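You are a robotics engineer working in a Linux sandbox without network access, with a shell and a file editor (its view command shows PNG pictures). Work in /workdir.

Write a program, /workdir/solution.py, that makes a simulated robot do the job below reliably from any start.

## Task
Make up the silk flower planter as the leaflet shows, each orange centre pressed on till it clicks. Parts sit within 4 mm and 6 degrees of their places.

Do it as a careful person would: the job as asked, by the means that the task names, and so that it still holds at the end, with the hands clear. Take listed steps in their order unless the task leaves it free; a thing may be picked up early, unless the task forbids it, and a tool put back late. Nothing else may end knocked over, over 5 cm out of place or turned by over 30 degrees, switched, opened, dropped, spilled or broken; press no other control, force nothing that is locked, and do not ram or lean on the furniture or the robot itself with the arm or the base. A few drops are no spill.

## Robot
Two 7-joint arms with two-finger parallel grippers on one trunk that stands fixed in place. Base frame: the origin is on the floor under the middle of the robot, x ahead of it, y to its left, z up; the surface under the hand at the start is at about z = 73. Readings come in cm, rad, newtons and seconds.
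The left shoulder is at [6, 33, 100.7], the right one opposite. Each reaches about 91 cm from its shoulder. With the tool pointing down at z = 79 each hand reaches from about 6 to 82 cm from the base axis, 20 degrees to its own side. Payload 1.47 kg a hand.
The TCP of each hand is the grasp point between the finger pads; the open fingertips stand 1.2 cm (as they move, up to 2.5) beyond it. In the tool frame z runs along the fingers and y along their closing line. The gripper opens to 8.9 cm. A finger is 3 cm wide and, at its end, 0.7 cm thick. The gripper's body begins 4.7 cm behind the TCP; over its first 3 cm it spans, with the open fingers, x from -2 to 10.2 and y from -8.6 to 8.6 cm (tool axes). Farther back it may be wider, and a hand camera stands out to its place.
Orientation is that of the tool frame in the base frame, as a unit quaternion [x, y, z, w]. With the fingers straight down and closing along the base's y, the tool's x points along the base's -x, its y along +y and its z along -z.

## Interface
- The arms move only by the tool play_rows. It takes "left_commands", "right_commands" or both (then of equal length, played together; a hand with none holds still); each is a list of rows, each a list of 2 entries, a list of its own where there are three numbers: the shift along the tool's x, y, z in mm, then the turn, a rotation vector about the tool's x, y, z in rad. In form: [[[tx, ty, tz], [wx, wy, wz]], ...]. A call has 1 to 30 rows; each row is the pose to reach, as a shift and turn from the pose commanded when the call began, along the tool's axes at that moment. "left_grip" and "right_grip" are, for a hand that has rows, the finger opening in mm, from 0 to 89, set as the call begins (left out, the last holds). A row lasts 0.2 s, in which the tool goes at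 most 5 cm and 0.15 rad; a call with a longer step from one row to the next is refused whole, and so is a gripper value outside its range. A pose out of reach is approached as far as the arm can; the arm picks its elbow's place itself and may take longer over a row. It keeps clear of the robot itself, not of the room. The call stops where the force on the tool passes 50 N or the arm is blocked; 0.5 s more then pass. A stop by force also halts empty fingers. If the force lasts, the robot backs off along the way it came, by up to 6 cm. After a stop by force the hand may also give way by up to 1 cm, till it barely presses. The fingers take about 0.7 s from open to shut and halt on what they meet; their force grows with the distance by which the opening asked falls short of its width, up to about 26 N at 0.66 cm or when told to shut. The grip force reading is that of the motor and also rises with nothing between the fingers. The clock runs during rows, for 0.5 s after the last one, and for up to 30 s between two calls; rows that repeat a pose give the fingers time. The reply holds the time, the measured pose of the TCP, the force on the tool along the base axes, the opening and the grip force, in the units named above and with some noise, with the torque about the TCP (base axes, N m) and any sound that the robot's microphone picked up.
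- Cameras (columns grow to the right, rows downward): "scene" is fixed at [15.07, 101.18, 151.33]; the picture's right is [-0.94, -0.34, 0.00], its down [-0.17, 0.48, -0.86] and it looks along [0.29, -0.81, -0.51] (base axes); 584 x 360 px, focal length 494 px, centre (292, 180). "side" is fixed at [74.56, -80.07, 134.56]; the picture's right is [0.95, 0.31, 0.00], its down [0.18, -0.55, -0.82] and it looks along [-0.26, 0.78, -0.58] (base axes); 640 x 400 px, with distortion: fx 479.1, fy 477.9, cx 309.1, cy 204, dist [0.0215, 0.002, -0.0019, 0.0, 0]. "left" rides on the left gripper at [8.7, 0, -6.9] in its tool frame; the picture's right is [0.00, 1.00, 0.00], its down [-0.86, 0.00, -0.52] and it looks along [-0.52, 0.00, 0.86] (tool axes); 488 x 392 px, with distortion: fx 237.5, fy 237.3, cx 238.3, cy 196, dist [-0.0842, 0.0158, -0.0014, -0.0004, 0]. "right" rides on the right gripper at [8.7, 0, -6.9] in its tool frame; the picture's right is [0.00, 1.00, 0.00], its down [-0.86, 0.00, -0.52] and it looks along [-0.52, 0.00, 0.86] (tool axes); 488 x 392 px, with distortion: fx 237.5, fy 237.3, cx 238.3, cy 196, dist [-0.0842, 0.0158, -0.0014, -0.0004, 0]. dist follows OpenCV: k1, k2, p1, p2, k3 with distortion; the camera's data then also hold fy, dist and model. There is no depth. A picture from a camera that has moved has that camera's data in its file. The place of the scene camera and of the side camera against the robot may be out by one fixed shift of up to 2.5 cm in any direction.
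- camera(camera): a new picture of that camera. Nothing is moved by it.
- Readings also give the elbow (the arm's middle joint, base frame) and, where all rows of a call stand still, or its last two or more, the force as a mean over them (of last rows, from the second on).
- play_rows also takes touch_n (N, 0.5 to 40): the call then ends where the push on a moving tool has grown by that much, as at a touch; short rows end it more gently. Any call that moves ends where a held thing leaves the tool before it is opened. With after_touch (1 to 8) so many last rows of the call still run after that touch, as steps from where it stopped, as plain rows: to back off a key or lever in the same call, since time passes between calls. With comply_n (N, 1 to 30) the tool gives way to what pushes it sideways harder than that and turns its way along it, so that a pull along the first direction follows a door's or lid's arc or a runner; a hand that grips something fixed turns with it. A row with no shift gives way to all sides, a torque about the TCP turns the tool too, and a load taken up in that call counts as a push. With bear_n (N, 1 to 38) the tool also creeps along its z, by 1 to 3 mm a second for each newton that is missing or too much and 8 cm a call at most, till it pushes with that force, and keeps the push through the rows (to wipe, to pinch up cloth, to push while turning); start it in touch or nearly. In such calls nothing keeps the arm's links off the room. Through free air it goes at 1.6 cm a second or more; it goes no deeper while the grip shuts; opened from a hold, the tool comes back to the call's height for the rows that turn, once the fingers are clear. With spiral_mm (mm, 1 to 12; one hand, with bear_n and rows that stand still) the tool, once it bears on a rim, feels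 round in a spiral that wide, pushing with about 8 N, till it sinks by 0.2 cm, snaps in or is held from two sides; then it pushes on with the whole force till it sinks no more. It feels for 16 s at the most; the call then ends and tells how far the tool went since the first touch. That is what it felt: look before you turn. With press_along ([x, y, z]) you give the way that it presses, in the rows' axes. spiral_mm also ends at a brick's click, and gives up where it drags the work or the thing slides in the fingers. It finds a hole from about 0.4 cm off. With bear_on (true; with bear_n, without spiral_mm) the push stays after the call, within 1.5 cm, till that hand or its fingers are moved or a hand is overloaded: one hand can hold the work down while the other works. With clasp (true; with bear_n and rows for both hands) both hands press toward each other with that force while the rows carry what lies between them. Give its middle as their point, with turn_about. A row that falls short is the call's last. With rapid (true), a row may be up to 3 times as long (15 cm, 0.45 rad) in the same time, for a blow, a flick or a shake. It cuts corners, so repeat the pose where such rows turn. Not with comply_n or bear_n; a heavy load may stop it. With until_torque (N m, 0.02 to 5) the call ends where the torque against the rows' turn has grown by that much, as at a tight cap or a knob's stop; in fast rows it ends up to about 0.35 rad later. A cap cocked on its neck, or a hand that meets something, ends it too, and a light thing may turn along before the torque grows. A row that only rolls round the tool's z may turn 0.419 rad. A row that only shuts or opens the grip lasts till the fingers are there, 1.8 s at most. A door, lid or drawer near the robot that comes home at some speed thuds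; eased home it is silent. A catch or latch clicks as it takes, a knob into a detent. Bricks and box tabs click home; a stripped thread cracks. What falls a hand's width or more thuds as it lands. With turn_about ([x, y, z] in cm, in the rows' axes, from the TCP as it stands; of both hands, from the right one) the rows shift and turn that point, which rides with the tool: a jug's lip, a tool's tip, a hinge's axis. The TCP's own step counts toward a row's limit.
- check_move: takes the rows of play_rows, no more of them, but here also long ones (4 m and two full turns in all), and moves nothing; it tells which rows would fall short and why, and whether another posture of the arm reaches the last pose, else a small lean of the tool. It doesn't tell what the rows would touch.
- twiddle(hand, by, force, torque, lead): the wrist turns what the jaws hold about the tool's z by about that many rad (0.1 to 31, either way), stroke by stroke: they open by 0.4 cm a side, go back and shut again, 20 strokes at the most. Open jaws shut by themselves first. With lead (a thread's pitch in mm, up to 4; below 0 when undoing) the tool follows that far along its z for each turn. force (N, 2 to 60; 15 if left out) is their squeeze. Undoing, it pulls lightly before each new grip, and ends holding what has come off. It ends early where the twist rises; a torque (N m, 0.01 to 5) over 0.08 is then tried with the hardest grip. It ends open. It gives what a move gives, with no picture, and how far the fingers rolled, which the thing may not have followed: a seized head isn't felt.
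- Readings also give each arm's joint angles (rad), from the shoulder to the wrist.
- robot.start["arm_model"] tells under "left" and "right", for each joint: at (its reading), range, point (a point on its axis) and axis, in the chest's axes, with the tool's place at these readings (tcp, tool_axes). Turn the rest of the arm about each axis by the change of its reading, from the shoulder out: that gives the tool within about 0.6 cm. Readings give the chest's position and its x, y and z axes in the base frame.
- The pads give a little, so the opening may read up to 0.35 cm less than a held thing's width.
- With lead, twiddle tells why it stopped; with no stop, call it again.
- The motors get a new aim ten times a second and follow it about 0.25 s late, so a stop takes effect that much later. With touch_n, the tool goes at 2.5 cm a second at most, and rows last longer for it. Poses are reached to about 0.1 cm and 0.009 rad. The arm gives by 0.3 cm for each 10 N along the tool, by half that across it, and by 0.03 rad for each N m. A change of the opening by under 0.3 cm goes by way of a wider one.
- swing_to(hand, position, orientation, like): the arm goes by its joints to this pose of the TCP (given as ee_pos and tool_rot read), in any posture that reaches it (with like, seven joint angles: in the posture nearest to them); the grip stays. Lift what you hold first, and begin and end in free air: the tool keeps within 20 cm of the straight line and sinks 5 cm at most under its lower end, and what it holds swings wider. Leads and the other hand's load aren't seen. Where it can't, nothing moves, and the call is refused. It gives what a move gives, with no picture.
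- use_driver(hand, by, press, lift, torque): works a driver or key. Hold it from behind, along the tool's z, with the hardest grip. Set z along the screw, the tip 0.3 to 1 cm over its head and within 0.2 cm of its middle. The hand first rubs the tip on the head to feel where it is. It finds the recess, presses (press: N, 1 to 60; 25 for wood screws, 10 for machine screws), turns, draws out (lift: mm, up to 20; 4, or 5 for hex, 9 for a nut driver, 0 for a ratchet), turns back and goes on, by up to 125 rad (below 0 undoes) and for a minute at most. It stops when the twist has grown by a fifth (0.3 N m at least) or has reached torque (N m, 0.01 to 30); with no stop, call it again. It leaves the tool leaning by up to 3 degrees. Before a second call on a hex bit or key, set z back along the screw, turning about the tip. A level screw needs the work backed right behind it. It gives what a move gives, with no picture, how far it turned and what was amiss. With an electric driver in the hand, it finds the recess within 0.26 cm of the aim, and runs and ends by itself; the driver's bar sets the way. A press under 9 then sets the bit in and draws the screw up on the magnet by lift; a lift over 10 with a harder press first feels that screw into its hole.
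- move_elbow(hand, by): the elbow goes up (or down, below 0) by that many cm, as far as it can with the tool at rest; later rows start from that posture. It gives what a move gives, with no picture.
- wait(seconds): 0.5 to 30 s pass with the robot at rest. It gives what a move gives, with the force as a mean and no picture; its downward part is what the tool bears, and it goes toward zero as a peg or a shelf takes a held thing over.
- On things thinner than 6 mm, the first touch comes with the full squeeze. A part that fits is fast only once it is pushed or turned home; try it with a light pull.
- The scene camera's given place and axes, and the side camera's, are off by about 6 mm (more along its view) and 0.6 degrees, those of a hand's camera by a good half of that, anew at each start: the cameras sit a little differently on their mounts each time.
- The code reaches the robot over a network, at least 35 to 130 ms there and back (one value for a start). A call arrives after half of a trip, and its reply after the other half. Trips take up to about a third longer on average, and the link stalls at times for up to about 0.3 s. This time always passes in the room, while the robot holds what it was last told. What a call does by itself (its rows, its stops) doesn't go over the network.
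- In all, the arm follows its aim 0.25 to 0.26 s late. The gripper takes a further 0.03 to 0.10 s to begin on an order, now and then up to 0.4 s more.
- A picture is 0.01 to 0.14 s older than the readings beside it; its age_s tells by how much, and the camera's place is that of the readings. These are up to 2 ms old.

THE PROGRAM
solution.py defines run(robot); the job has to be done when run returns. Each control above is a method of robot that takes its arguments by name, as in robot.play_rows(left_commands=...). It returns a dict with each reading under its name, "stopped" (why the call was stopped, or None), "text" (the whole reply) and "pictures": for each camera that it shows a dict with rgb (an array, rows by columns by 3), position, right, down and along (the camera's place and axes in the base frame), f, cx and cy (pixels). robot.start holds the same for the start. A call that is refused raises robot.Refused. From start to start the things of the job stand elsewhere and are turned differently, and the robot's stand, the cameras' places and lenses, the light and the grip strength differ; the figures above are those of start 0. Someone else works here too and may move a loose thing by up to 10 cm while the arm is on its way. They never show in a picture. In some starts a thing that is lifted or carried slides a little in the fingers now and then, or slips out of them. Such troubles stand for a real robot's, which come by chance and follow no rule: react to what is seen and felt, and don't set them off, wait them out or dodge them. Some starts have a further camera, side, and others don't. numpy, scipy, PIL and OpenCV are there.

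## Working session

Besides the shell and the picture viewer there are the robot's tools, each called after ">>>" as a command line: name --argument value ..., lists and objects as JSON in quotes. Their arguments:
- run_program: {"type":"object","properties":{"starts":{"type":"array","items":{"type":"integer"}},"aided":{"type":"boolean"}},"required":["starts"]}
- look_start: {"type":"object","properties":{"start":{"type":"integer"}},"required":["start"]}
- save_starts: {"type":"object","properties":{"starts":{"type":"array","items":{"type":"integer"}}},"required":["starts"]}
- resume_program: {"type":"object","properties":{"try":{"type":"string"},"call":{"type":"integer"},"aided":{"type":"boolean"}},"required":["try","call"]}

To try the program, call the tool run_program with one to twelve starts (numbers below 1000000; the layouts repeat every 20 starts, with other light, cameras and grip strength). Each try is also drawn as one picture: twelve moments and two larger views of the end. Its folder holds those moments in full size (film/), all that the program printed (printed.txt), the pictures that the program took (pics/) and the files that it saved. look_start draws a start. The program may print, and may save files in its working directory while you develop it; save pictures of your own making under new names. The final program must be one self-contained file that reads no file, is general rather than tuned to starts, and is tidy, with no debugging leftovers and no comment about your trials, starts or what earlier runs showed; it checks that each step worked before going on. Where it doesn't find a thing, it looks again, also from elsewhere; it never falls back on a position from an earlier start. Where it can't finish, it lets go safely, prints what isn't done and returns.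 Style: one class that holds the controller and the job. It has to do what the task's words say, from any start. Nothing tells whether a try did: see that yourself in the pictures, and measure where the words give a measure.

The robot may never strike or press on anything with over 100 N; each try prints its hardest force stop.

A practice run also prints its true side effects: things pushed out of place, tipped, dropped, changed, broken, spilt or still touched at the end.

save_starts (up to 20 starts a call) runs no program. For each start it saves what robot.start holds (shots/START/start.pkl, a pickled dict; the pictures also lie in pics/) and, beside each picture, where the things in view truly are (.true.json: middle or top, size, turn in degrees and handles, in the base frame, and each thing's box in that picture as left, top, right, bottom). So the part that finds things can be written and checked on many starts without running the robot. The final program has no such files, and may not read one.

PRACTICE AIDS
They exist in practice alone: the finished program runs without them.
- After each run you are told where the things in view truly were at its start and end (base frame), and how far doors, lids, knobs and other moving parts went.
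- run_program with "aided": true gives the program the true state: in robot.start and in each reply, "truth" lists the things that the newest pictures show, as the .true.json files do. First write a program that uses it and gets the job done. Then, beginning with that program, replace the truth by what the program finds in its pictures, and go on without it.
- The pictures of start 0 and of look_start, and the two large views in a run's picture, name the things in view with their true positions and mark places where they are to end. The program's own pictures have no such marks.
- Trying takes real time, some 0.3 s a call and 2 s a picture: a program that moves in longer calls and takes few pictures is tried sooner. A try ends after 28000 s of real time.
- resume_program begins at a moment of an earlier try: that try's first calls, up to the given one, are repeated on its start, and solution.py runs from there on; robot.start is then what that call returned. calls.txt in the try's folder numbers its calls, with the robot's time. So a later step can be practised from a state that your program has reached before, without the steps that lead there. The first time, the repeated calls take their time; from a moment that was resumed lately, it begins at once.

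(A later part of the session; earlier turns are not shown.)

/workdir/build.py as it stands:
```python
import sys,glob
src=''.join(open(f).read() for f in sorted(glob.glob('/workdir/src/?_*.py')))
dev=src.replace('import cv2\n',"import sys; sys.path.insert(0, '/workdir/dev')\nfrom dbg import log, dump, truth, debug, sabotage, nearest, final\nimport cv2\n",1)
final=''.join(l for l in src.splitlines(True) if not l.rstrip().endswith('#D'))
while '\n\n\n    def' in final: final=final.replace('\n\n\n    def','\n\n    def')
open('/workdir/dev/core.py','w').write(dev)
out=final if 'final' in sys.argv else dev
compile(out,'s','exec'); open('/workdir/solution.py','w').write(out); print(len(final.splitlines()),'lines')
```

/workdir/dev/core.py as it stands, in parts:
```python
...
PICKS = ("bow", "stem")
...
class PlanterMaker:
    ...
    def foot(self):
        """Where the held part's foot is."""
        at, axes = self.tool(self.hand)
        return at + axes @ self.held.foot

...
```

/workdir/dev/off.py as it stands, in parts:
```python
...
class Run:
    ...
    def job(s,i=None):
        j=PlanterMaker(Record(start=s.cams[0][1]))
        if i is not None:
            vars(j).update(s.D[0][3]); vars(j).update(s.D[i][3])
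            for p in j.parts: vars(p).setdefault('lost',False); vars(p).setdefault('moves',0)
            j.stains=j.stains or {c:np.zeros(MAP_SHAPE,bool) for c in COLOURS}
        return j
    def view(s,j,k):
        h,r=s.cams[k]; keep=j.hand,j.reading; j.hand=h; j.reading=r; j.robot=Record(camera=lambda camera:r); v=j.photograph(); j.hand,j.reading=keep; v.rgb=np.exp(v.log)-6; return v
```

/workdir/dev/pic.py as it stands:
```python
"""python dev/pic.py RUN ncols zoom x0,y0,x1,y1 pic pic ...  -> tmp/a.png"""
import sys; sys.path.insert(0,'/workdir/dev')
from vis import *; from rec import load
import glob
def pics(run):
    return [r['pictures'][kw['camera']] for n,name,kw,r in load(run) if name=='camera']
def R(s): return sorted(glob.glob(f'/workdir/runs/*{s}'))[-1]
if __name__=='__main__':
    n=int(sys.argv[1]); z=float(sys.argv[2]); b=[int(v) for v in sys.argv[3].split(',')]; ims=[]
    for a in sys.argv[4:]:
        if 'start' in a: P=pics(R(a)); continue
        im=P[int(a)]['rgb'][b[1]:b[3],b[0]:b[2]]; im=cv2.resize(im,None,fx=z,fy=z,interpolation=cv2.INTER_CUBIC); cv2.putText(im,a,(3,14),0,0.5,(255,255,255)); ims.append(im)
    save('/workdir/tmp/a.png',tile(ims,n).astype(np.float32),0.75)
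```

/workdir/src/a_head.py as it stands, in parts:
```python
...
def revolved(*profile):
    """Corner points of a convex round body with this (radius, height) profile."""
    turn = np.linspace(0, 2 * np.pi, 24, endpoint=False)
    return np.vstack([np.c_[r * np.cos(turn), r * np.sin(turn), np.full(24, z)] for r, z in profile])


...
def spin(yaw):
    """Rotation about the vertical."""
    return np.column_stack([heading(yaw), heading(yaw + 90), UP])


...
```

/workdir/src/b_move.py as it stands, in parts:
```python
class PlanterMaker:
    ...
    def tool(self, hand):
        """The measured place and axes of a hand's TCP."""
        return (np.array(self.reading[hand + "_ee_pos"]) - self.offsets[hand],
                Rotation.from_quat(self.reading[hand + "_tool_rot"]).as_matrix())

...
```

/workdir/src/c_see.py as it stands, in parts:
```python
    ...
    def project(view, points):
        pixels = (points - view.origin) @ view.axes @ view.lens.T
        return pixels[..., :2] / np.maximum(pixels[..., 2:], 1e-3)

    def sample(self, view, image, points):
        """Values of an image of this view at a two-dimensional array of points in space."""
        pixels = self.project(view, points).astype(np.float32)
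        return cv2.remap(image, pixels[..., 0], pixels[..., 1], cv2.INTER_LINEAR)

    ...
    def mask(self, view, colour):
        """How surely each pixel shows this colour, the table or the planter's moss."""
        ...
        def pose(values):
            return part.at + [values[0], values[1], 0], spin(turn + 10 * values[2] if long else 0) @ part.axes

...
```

View /workdir/tmp/a.png

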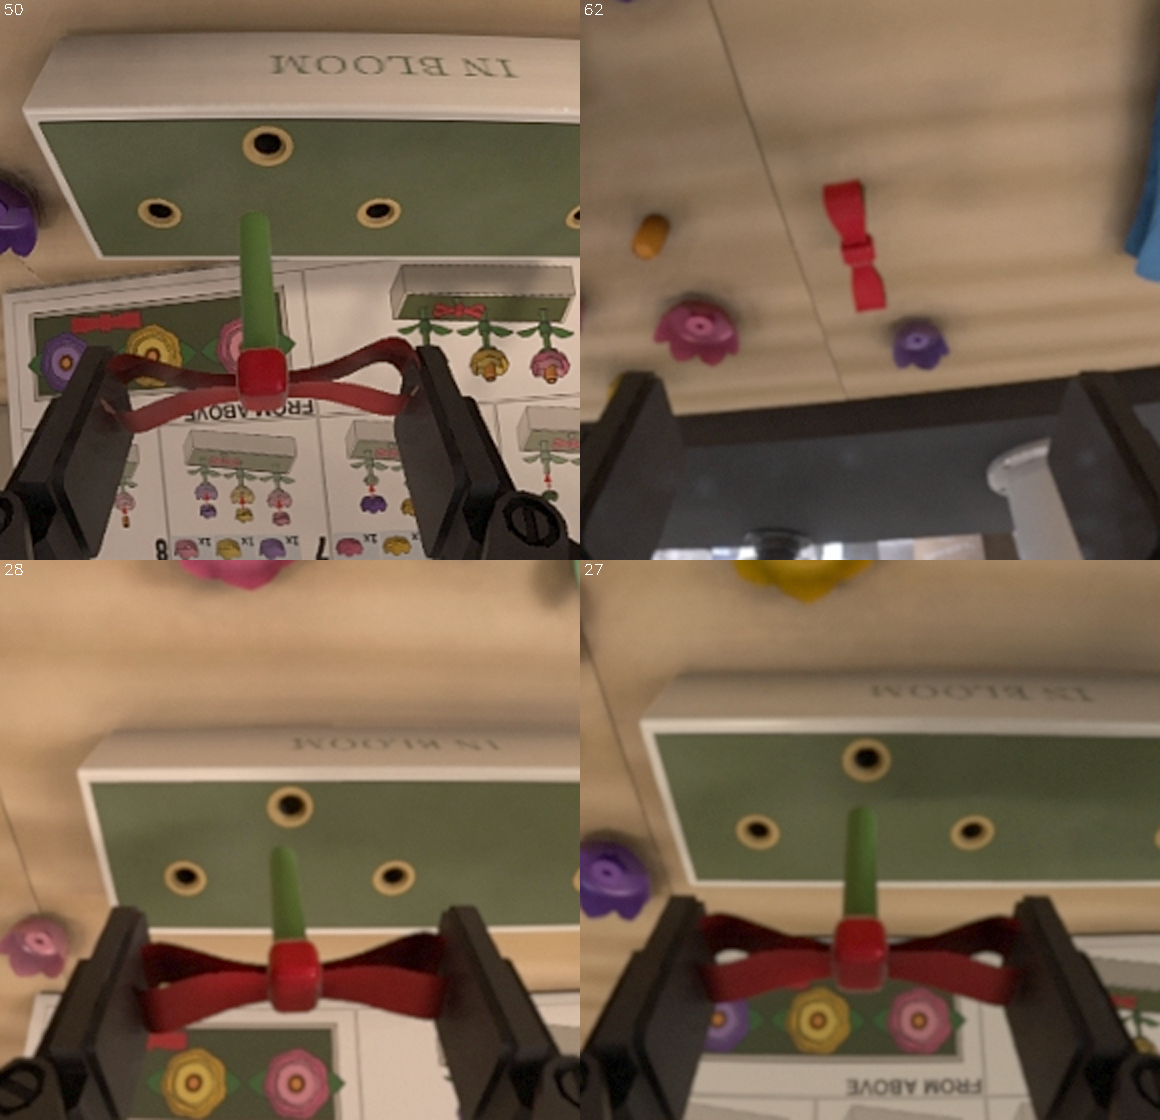

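```bash
cd /workdir; cat dev/off.py; cat tmp/t32.py; cat dev/dbg.py; grep -n "probe\|PLAN bow\|setting bow" runs/018_start526/log.txt | head -30
```

```text
import sys; sys.path.insert(0,'/workdir/dev')
from pic import *
from core import *
import core,time
np.set_printoptions(suppress=True,precision=2,linewidth=200)
class Run:
    def __init__(s,name):
        s.dir=R(name); s.L=load(s.dir); s.cams=[]; last=next(r for n,nm,kw,r in s.L if 'left_ee_pos' in r)
        for n,nm,kw,r in s.L:
            if 'left_ee_pos' in r: last=r
            if nm=='camera': s.cams.append((kw['camera'],{**last,**r}))
        s.D=[]
        try:
            with open(s.dir+'/dump.pkl','rb') as f:
                while True: s.D.append(pickle.load(f))
        except (EOFError,FileNotFoundError): pass
    def job(s,i=None):
        j=PlanterMaker(Record(start=s.cams[0][1]))
        if i is not None:
            vars(j).update(s.D[0][3]); vars(j).update(s.D[i][3])
            for p in j.parts: vars(p).setdefault('lost',False); vars(p).setdefault('moves',0)
            j.stains=j.stains or {c:np.zeros(MAP_SHAPE,bool) for c in COLOURS}
        return j
    def view(s,j,k):
        h,r=s.cams[k]; keep=j.hand,j.reading; j.hand=h; j.reading=r; j.robot=Record(camera=lambda camera:r); v=j.photograph(); j.hand,j.reading=keep; v.rgb=np.exp(v.log)-6; return v
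import sys; sys.path.insert(0,'/workdir/dev')
from off import *
import glob,re
tiles=[]
for nm in sorted(glob.glob('/workdir/runs/016*')):
    r=Run(nm[14:]); lines=open(nm+'/log.txt').read().split('\n')
    for i,(tag,call,npic,st,kw) in enumerate(r.D):
        if tag=='hover' and kw['part'].kind=='leaf':
            j=r.job(i); v=r.view(j,npic-1); v.open=v.open*0+1
            guess=j.foot()+HUBS['leaf'][0]*UP
            res=[j.round_middle(v,guess,a,b,0.3) for a,b in ((0.3,0.64),(0.3,0.56))]
            k=next(k for k,l in enumerate(lines) if l.startswith(f'  #{call} pic')); pr=[]
            for l in lines[k:]:
                if l.startswith('PLAN') or 'set down' in l: break
                if 'probe' in l: pr.append((np.array(re.search(r'foot \[(.*)\]',l).group(1).split(),float),float(re.search(r'over seat (\S+)',l).group(1))))
            S=spin(j.pose[j.hand][3])
            print(nm[-3:],j.hand[0],round(j.held.pitch),j.held.turn,'w',j.opening(),*[f'{((m-guess)@S)[:2].round(2)} {u:.2f}' for m,u in res],len(pr),'probes; last',pr and ((np.r_[pr[-1][0],0]@S)[:2].round(2),pr[-1][1]))
            c=j.project(v,guess); M=np.c_[4*np.eye(2),-4*c+[120,110]]
            t=cv2.warpAffine(np.clip(v.rgb*1.2,0,255).astype(np.uint8),M,(240,220),flags=cv2.INTER_CUBIC)
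            for p in j.project(v,res[0][0]+revolved((0.47,0)))[::2]: cv2.circle(t,tuple(np.rint(4*(p-c)+[120,110]).astype(int)),1,(255,0,0),-1)
            cv2.putText(t,f'{nm[-3:]} {j.opening()} {len(pr)}',(2,14),0,0.5,(255,255,255)); tiles.append(t)
while len(tiles)%7: tiles.append(tiles[0]*0)
cv2.imwrite('/workdir/tmp/a.png',np.vstack([np.hstack(tiles[i:i+7]) for i in range(0,len(tiles),7)])[...,::-1])
import pickle, copy, numpy as np
from rec import Rec
np.set_printoptions(suppress=True, linewidth=200)
R=None; D=None
def debug(robot):
    global R,D
    R=Rec(robot); D=open('dump.pkl','wb'); return R
def log(*a):
    if R: R.log(*a)
    else: print(*a)
def dump(tag,job=None,**kw):
    if not R: return
    st={k:v for k,v in vars(job).items() if k not in ('robot','clutter','bare','reading','stains') or (tag in('survey','examine') and k in('clutter','bare','stains'))}
    st['reading']={k:v for k,v in job.reading.items() if k!='pictures'}
    pickle.dump((tag,R.n,R.npic,st,kw),D); D.flush()
def truth(job,hole):
    T=R.last_truth
    if not T: return
    h=job.hole(hole)
    log('  TRUE',[(t['name'].replace('flower ','')[:10],np.round(np.array(t['centre'][:2])-h[:2],1).tolist(),round(t['foot_top_z'][0]-73,1),t['yaw'],t['tilt']) for t in T if np.linalg.norm(np.array(t['centre'][:2])-h[:2])<3 and 'planter' not in t['name']])
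def nearest(job,part):
    T=(R and R.last_truth) or []; key={'large':'large '+part.colour,'small':'small '+part.colour}.get(part.kind,part.kind)
    T=[t for t in T if key in t['name']]
    if not T: return None
    c=part.at+part.axes[:,2]*(6.5 if part.kind=='stem' else 0.6)
    t=min(T,key=lambda t:np.linalg.norm(np.array(t['centre'][:2])-c[:2]))
    yaw=round((t['yaw']-job.planter.yaw)%180-90,1)
    return (np.round(np.array(t['centre'][:2])-c[:2],1).tolist(),round(t['foot_top_z'][0]-73,1),'yaw',yaw,'tilt',t['tilt'])
import os,json
def sabotage(job,poses):
    """practice only: lets go of the held part on the way, to exercise the recovery"""
    cfg=json.load(open('/workdir/dev/cfg.json'))
    if not R or not job.held or not job.held.sure or len(poses)<6: return poses
    if 'rng_' not in R.__dict__:
        R.__dict__['rng_']=np.random.default_rng(int(1000*abs(job.planter.at[0]))); R.__dict__['drops_']=[]
    rng=R.__dict__['rng_']; done=R.__dict__['drops_']; kind=job.held.part.kind
    if done.count(kind)>=cfg.get('each',1) or rng.random()>cfg['p'].get(kind,0): return poses
    done.append(kind); k=int(rng.integers(len(poses)//2,len(poses))); job.play(poses[:k])
    pose=poses[k-1].copy(); tilt=pose+np.r_[0,0,0,0,rng.choice([-1,1])*rng.uniform(*cfg['tilt']),rng.normal(0,6)]
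    tilt[2]+=max(job.shortfall(job.terrain(),np.linspace(pose,tilt,6),job.held.opening,2,job.held.foot[None]).max()+1,0)
    f0=job.foot()
    if job.within_reach(job.hand,tilt[None])[0]: job.slide(pose*[1,1,0,1,1,1]+tilt*[0,0,1,0,0,0]); job.slide(tilt)
    log('SABOTAGE',kind,((job.foot()-job.planter.at)@__import__('core').spin(job.planter.yaw)).round(1),round(tilt[4]-pose[4]))
    job.set_fingers(min(job.held.width+1.5,8.9)); job.slide(job.pose[job.hand]+np.r_[0,0,3,0,0,0]); job.set_fingers(0); job.check_hold()
    return job.steps([poses[-1]],3)
def final(job):
    T=(R and R.last_truth) or []
    P=[t for t in T if 'planter' in t['name']]
    if not P or job.planter is None: return
    Z={'stem':81.0,'leaf':80.8,'calyx':84.6,'large':86.1,'small':86.9}; out=[]; n=0
    for h in ('pink','yellow','purple','bow'):
        at=job.hole(h)
        for t in T:
            if t is P[0] or np.linalg.norm(np.array(t['centre'][:2])-at[:2])>1.5: continue
            k=[k for k in Z if k in t['name']]; n+=1; bad=[]
            if k and abs(t['centre'][2]-Z[k[0]])>0.15: bad.append(f"z{t['centre'][2]}")
            if t['tilt']>3: bad.append(f"tilt{t['tilt']}")
            if not k or k[0]=='leaf': bad.append(f"yaw{(t['yaw']-P[0]['yaw']+90)%180-90:.0f}")
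            if k and k[0] in('large','small') and h not in t['name']: bad.append('COLOUR')
            if bad: out.append(h[:3]+' '+(k[0] if k else t['name'])+' '+' '.join(bad))
    log('FINAL',n,'parts;',', '.join(out))
103:PLAN bow ['bow'] [47.6  9.5 73. ] left 0 90
114:  setting bow [51.7 -0.5 80.5  0.  -0.   0. ] 0.1
123:  probe [0. 0.] foot [ 0.16 -0.09] over seat 3.29 over entry 0.09 
127:  probe [0. 0.] foot [-0.02 -0.07] over seat 3.26 over entry 0.06 
131:  probe [0.05 0.05] foot [0.02 0.15] over seat 3.12 over entry -0.08 
135:  probe [0.03 0.08] foot [0.05 0.01] over seat 3.27 over entry 0.07 
140:  probe [-0.15  0.18] foot [-0.01  0.29] over seat 2.99 over entry -0.21 
144:  probe [-0.12  0.28] foot [-0.01  0.3 ] over seat 0.93 over entry -2.27 
173:  probe [0. 0.] foot [0.03 0.03] over seat 0.0 over entry -3.2 
200:  probe [0. 0.] foot [-0.01  0.07] over seat -0.01 over entry -3.21 
223:  probe [0. 0.] foot [-0.01 -0.  ] over seat -0.01 over entry -3.21 
252:  probe [0. 0.] foot [0.05 0.05] over seat 3.57 over entry -3.48 
256:  probe [-0.02 -0.07] foot [-0.03 -0.05] over seat 3.57 over entry -3.48 
260:  probe [-0.05  0.15] foot [-0.05  0.11] over seat 3.59 over entry -3.46 
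264:  probe [ 0.05 -0.15] foot [ 0.07 -0.23] over seat 3.58 over entry -3.47 
268:  probe [ 0.1  -0.07] foot [ 0.13 -0.1 ] over seat 3.55 over entry -3.5 
275:  probe [-0.1  -0.15] foot [ 0.03 -0.19] over seat 0.05 over entry -7.0 
319:  probe [0. 0.] foot [ 0.04 -0.1 ] over seat -0.13 over entry -7.18 
369:  probe [0. 0.] foot [ 0.02 -0.04] over seat 3.57 over entry -3.48 
373:  probe [0.  0.1] foot [-0.05  0.1 ] over seat 3.56 over entry -3.49 
377:  probe [-0.02 -0.15] foot [ 0.08 -0.27] over seat 3.58 over entry -3.47 
383:  probe [-0.07 -0.12] foot [-0.17 -0.04] over seat -0.05 over entry -7.1 
411:  probe [0. 0.] foot [-0.03 -0.02] over seat 0.02 over entry -3.38 
437:  probe [0. 0.] foot [-0.    0.05] over seat -0.02 over entry -3.42 
459:  probe [0. 0.] foot [-0.11 -0.03] over seat 0.03 over entry -3.37 
488:  probe [0. 0.] foot [0.1  0.11] over seat -0.01 over entry -2.41 
514:  probe [0. 0.] foot [ 0.07 -0.05] over seat -0.0 over entry -2.4 
538:  probe [0. 0.] foot [0.12 0.08] over seat -0.04 over entry -2.44 
591:  probe [0. 0.] foot [0.01 0.08] over seat 0.09 over entry -1.01 
614:  probe [0. 0.] foot [ 0.05 -0.02] over seat 0.02 over entry -1.08 
```

```bash
cd /workdir; export OMP_NUM_THREADS=1 OPENBLAS_NUM_THREADS=1; python build.py; cat > tmp/t40.py <<'E'
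import sys; sys.path.insert(0,'/workdir/dev')
from off import *
import glob,re
tiles=[]
def stick(j,v):
    axes=j.tool(j.hand)[1]
    across=np.arange(-1.1,1.11,0.025)
    pts=j.foot()+np.arange(0.4,1.5,0.1)[:,None,None]*(axes@j.held.axes)[:,2]+across[:,None]*axes[:,1]
    g=j.sample(v,j.mask(v,'green'),pts).mean(0)
    return across,g
for nm in sorted(glob.glob('/workdir/runs/01[68]*')):
    r=Run(nm[14:]); lines=open(nm+'/log.txt').read().split('\n')
    for i,(tag,call,npic,st,kw) in enumerate(r.D):
        if tag=='hover' and kw['part'].kind in PICKS:
            j=r.job(i); v=r.view(j,npic-1); v.open=v.open*0+1
            a,g=stick(j,v); mid=(a*g).sum()/max(g.sum(),1e-6); w=g.sum()*0.025
            k=next(k for k,l in enumerate(lines) if l.startswith(f'  #{call} pic')); pr=[]
            for l in lines[k:]:
                if l.startswith('PLAN') or 'set down' in l: break
                if 'probe' in l: pr.append((np.array(re.search(r'foot \[(.*)\]',l).group(1).split(),float),float(re.search(r'over seat (\S+)',l).group(1))))
            S=spin(j.pose[j.hand][3])
            print(nm[-3:],kw['part'].kind,j.hand[0],round(j.held.pitch),j.held.turn,f'mid {mid:.2f} w {w:.2f}',len(pr),'probes; last',pr and ((np.r_[pr[-1][0],0]@S)[:2].round(2),pr[-1][1]))
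            guess=j.foot(); c=j.project(v,guess); M=np.c_[4*np.eye(2),-4*c+[70,60]]
            t=cv2.warpAffine(np.clip(v.rgb*1.2,0,255).astype(np.uint8),M,(140,140),flags=cv2.INTER_CUBIC)
            for p in j.project(v,guess+revolved((0.43,0.0)))[::2]: cv2.circle(t,tuple(np.rint(4*(p-c)+[70,60]).astype(int)),1,(255,0,0),-1)
            cv2.putText(t,f'{nm[-3:]} {len(pr)}',(2,14),0,0.5,(255,255,255)); tiles.append(t)
while len(tiles)%11: tiles.append(tiles[0]*0)
cv2.imwrite('/workdir/tmp/a.png',np.vstack([np.hstack(tiles[i:i+11]) for i in range(0,len(tiles),11)])[...,::-1])
E
python tmp/t40.py
```

```text
1535 lines
309 bow r 0 0 mid 0.00 w 0.00 1 probes; last (array([0.02, 0.07]), -0.03)
309 stem r 8 0 mid -0.08 w 0.87 1 probes; last (array([-0.06,  0.05]), -0.02)
309 stem l 8 0 mid -0.03 w 0.88 1 probes; last (array([-0.04,  0.06]), 0.01)
309 stem l 8 0 mid -0.06 w 0.88 1 probes; last (array([0.  , 0.09]), 0.02)
330 bow l 0 0 mid 0.00 w 0.00 1 probes; last (array([0.01, 0.09]), 0.04)
330 stem r 8 0 mid -0.03 w 0.76 1 probes; last (array([-0.  ,  0.13]), -0.05)
330 stem r 8 0 mid -0.09 w 0.79 1 probes; last (array([-0.03,  0.08]), -0.0)
330 stem l 0 0 mid -0.09 w 0.80 1 probes; last (array([0.02, 0.05]), 0.0)
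396 bow l 0 0 mid 0.00 w 0.00 1 probes; last (array([-0.  , -0.02]), -0.01)
396 stem l 8 0 mid -0.09 w 0.76 1 probes; last (array([-0.03,  0.08]), -0.04)
396 stem l 8 0 mid -0.09 w 0.76 1 probes; last (array([-0.09,  0.04]), 0.0)
396 stem l 0 0 mid -0.07 w 0.77 2 probes; last (array([0.05, 0.04]), -0.1)
419 bow l 0 0 mid 0.00 w 0.00 6 probes; last (array([0.15, 0.14]), -0.01)
419 stem l 8 0 mid -0.06 w 0.82 1 probes; last (array([0.02, 0.03]), -0.01)
419 stem l 0 0 mid -0.08 w 0.78 1 probes; last (array([-0.03,  0.03]), -0.01)
419 stem r 0 0 mid -0.05 w 0.79 1 probes; last (array([-0.03,  0.11]), -0.0)
424 bow r 0 0 mid 0.00 w 0.00 1 probes; last (array([-0.  ,  0.06]), 0.02)
424 stem l 16 0 mid -0.04 w 0.83 1 probes; last (array([0.01, 0.09]), -0.01)
424 stem l 8 0 mid -0.01 w 0.84 1 probes; last (array([0.01, 0.  ]), -0.01)
424 stem l 0 0 mid -0.04 w 0.82 1 probes; last (array([0.04, 0.09]), -0.02)
448 bow r 8 0 mid 0.00 w 0.00 3 probes; last (array([0.1 , 0.01]), -0.02)
448 stem r 8 0 mid 0.05 w 0.80 1 probes; last (array([0.12, 0.04]), -0.02)
448 stem r 16 0 mid -0.05 w 0.82 1 probes; last (array([0.06, 0.01]), -0.03)
448 stem r 24 0 mid -0.05 w 0.85 1 probes; last (array([ 0.01, -0.02]), -0.03)
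465 bow r 0 0 mid 0.00 w 0.00 1 probes; last (array([-0.06,  0.01]), 0.03)
465 stem r 8 0 mid 0.04 w 0.95 1 probes; last (array([0.09, 0.12]), -0.01)
465 stem r 8 0 mid -0.06 w 0.94 1 probes; last (array([0.03, 0.1 ]), -0.01)
465 stem r -8 0 mid -0.31 w 1.60 1 probes; last (array([0.08, 0.07]), -0.03)
487 bow l 0 0 mid 0.00 w 0.00 1 probes; last (array([-0.07,  0.06]), 0.0)
487 stem l 16 0 mid -0.06 w 0.87 4 probes; last (array([-0.09,  0.13]), -0.1)
487 stem l 8 0 mid -0.09 w 0.87 5 probes; last (array([-0.06,  0.09]), -0.01)
487 stem l 0 0 mid -0.09 w 0.89 1 probes; last (array([-0.05,  0.08]), 0.01)
503 bow l 8 0 mid 0.00 w 0.00 1 probes; last (array([-0.03, -0.02]), -0.01)
503 stem l 0 0 mid 0.08 w 0.75 1 probes; last (array([0.07, 0.02]), 0.01)
503 stem l 0 0 mid 0.05 w 0.76 1 probes; last (array([0.05, 0.03]), -0.0)
503 stem l 0 0 mid 0.07 w 0.75 1 probes; last (array([-0.01,  0.03]), -0.1)
520 bow r 0 0 mid 0.00 w 0.00 4 probes; last (array([ 0.13, -0.04]), -0.01)
520 stem r 16 0 mid -0.03 w 0.84 1 probes; last (array([0.02, 0.1 ]), -0.01)
520 stem r 24 0 mid -0.03 w 0.87 1 probes; last (array([0.08, 0.06]), -0.02)
520 stem l 8 0 mid 0.03 w 0.77 1 probes; last (array([ 0.02, -0.05]), -0.02)
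350 bow r 0 0 mid 0.00 w 0.00 1 probes; last (array([-0.01,  0.03]), 0.01)
350 stem r 8 0 mid -0.02 w 0.75 1 probes; last (array([0.07, 0.08]), -0.02)
350 stem r 8 0 mid -0.02 w 0.80 1 probes; last (array([-0.12,  0.02]), 0.02)
350 stem l 0 0 mid -0.08 w 0.74 1 probes; last (array([0., 0.]), 0.0)
371 bow l 0 0 mid 0.00 w 0.00 1 probes; last (array([-0.05, -0.02]), 0.0)
371 stem l 8 0 mid -0.02 w 0.82 1 probes; last (array([-0.04, -0.03]), 0.01)
371 stem l 8 0 mid -0.05 w 0.82 1 probes; last (array([ 0.09, -0.04]), -0.0)
371 stem l 0 0 mid -0.01 w 0.78 1 probes; last (array([ 0.1 , -0.05]), 0.03)
393 bow l 24 90 mid -0.37 w 0.80 16 probes; last (array([0.02, 0.13]), 1.42)
439 bow l 0 0 mid 0.00 w 0.00 1 probes; last (array([-0.03,  0.01]), -0.01)
439 stem l 8 0 mid 0.05 w 0.89 1 probes; last (array([-0.08, -0.05]), 0.1)
439 stem l -8 0 mid 0.16 w 0.72 1 probes; last (array([-0.08, -0.  ]), -0.0)
439 stem l 0 0 mid 0.09 w 0.92 1 probes; last (array([-0.01, -0.03]), -0.01)
465 bow r 0 0 mid 0.00 w 0.00 1 probes; last (array([0., 0.]), 0.01)
465 stem r 8 0 mid -0.00 w 0.82 1 probes; last (array([0.05, 0.1 ]), -0.04)
465 stem r 8 0 mid -0.04 w 0.82 1 probes; last (array([-0.02,  0.11]), -0.04)
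465 stem r -8 0 mid -0.12 w 0.79 1 probes; last (array([0.02, 0.06]), 0.0)
507 bow l 0 0 mid 0.00 w 0.00 1 probes; last (array([-0.02,  0.05]), -0.01)
507 stem l 16 0 mid -0.14 w 0.77 2 probes; last (array([0.01, 0.07]), 0.13)
507 stem l 8 0 mid -0.12 w 0.85 1 probes; last (array([0. , 0.1]), 0.03)
507 stem l 0 0 mid -0.15 w 0.81 1 probes; last (array([0.05, 0.12]), 0.01)
526 bow l 0 90 mid -0.28 w 0.70 6 probes; last (array([-0.01,  0.3 ]), 0.93)
526 stem l 8 0 mid -0.02 w 0.76 1 probes; last (array([0.04, 0.02]), 0.0)
526 stem l 8 0 mid -0.04 w 0.81 1 probes; last (array([0.01, 0.07]), -0.01)
526 stem l 0 0 mid -0.06 w 0.74 1 probes; last (array([-0.01,  0.  ]), -0.01)
542 bow l 8 90 mid -0.10 w 0.79 10 probes; last (array([0.03, 0.21]), 0.0)
542 stem l -8 0 mid -0.15 w 0.70 1 probes; last (array([0.02, 0.1 ]), -0.02)
542 stem l 8 0 mid -0.13 w 0.76 4 probes; last (array([-0.06,  0.13]), -0.01)
542 stem l 0 0 mid -0.13 w 0.75 1 probes; last (array([0.  , 0.12]), -0.03)
561 bow r 0 0 mid 0.00 w 0.00 1 probes; last (array([-0.03,  0.05]), 0.54)
561 stem r 24 0 mid -0.01 w 0.90 1 probes; last (array([-0.05,  0.19]), 0.0)
561 stem l 16 0 mid 0.05 w 0.86 1 probes; last (array([0.05, 0.03]), -0.0)
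561 stem l 8 0 mid 0.03 w 0.85 1 probes; last (array([0.07, 0.  ]), -0.01)
574 bow r 0 0 mid 0.00 w 0.00 1 probes; last (array([0.11, 0.05]), -0.0)
574 stem r 8 0 mid -0.04 w 0.91 1 probes; last (array([0.08, 0.03]), -0.03)
574 stem r 8 0 mid -0.04 w 0.85 1 probes; last (array([0.01, 0.08]), 0.01)
574 stem l 0 0 mid 0.09 w 0.81 1 probes; last (array([-0.01,  0.05]), -0.02)
592 bow l 0 0 mid 0.00 w 0.00 1 probes; last (array([0.1 , 0.14]), 0.7)
592 stem l -8 0 mid -0.14 w 0.64 2 probes; last (array([0.04, 0.01]), -0.01)
592 stem l 0 0 mid -0.08 w 0.73 1 probes; last (array([-0.02,  0.12]), 0.0)
592 stem l 0 0 mid 0.02 w 0.77 1 probes; last (array([0.  , 0.01]), -0.1)
```

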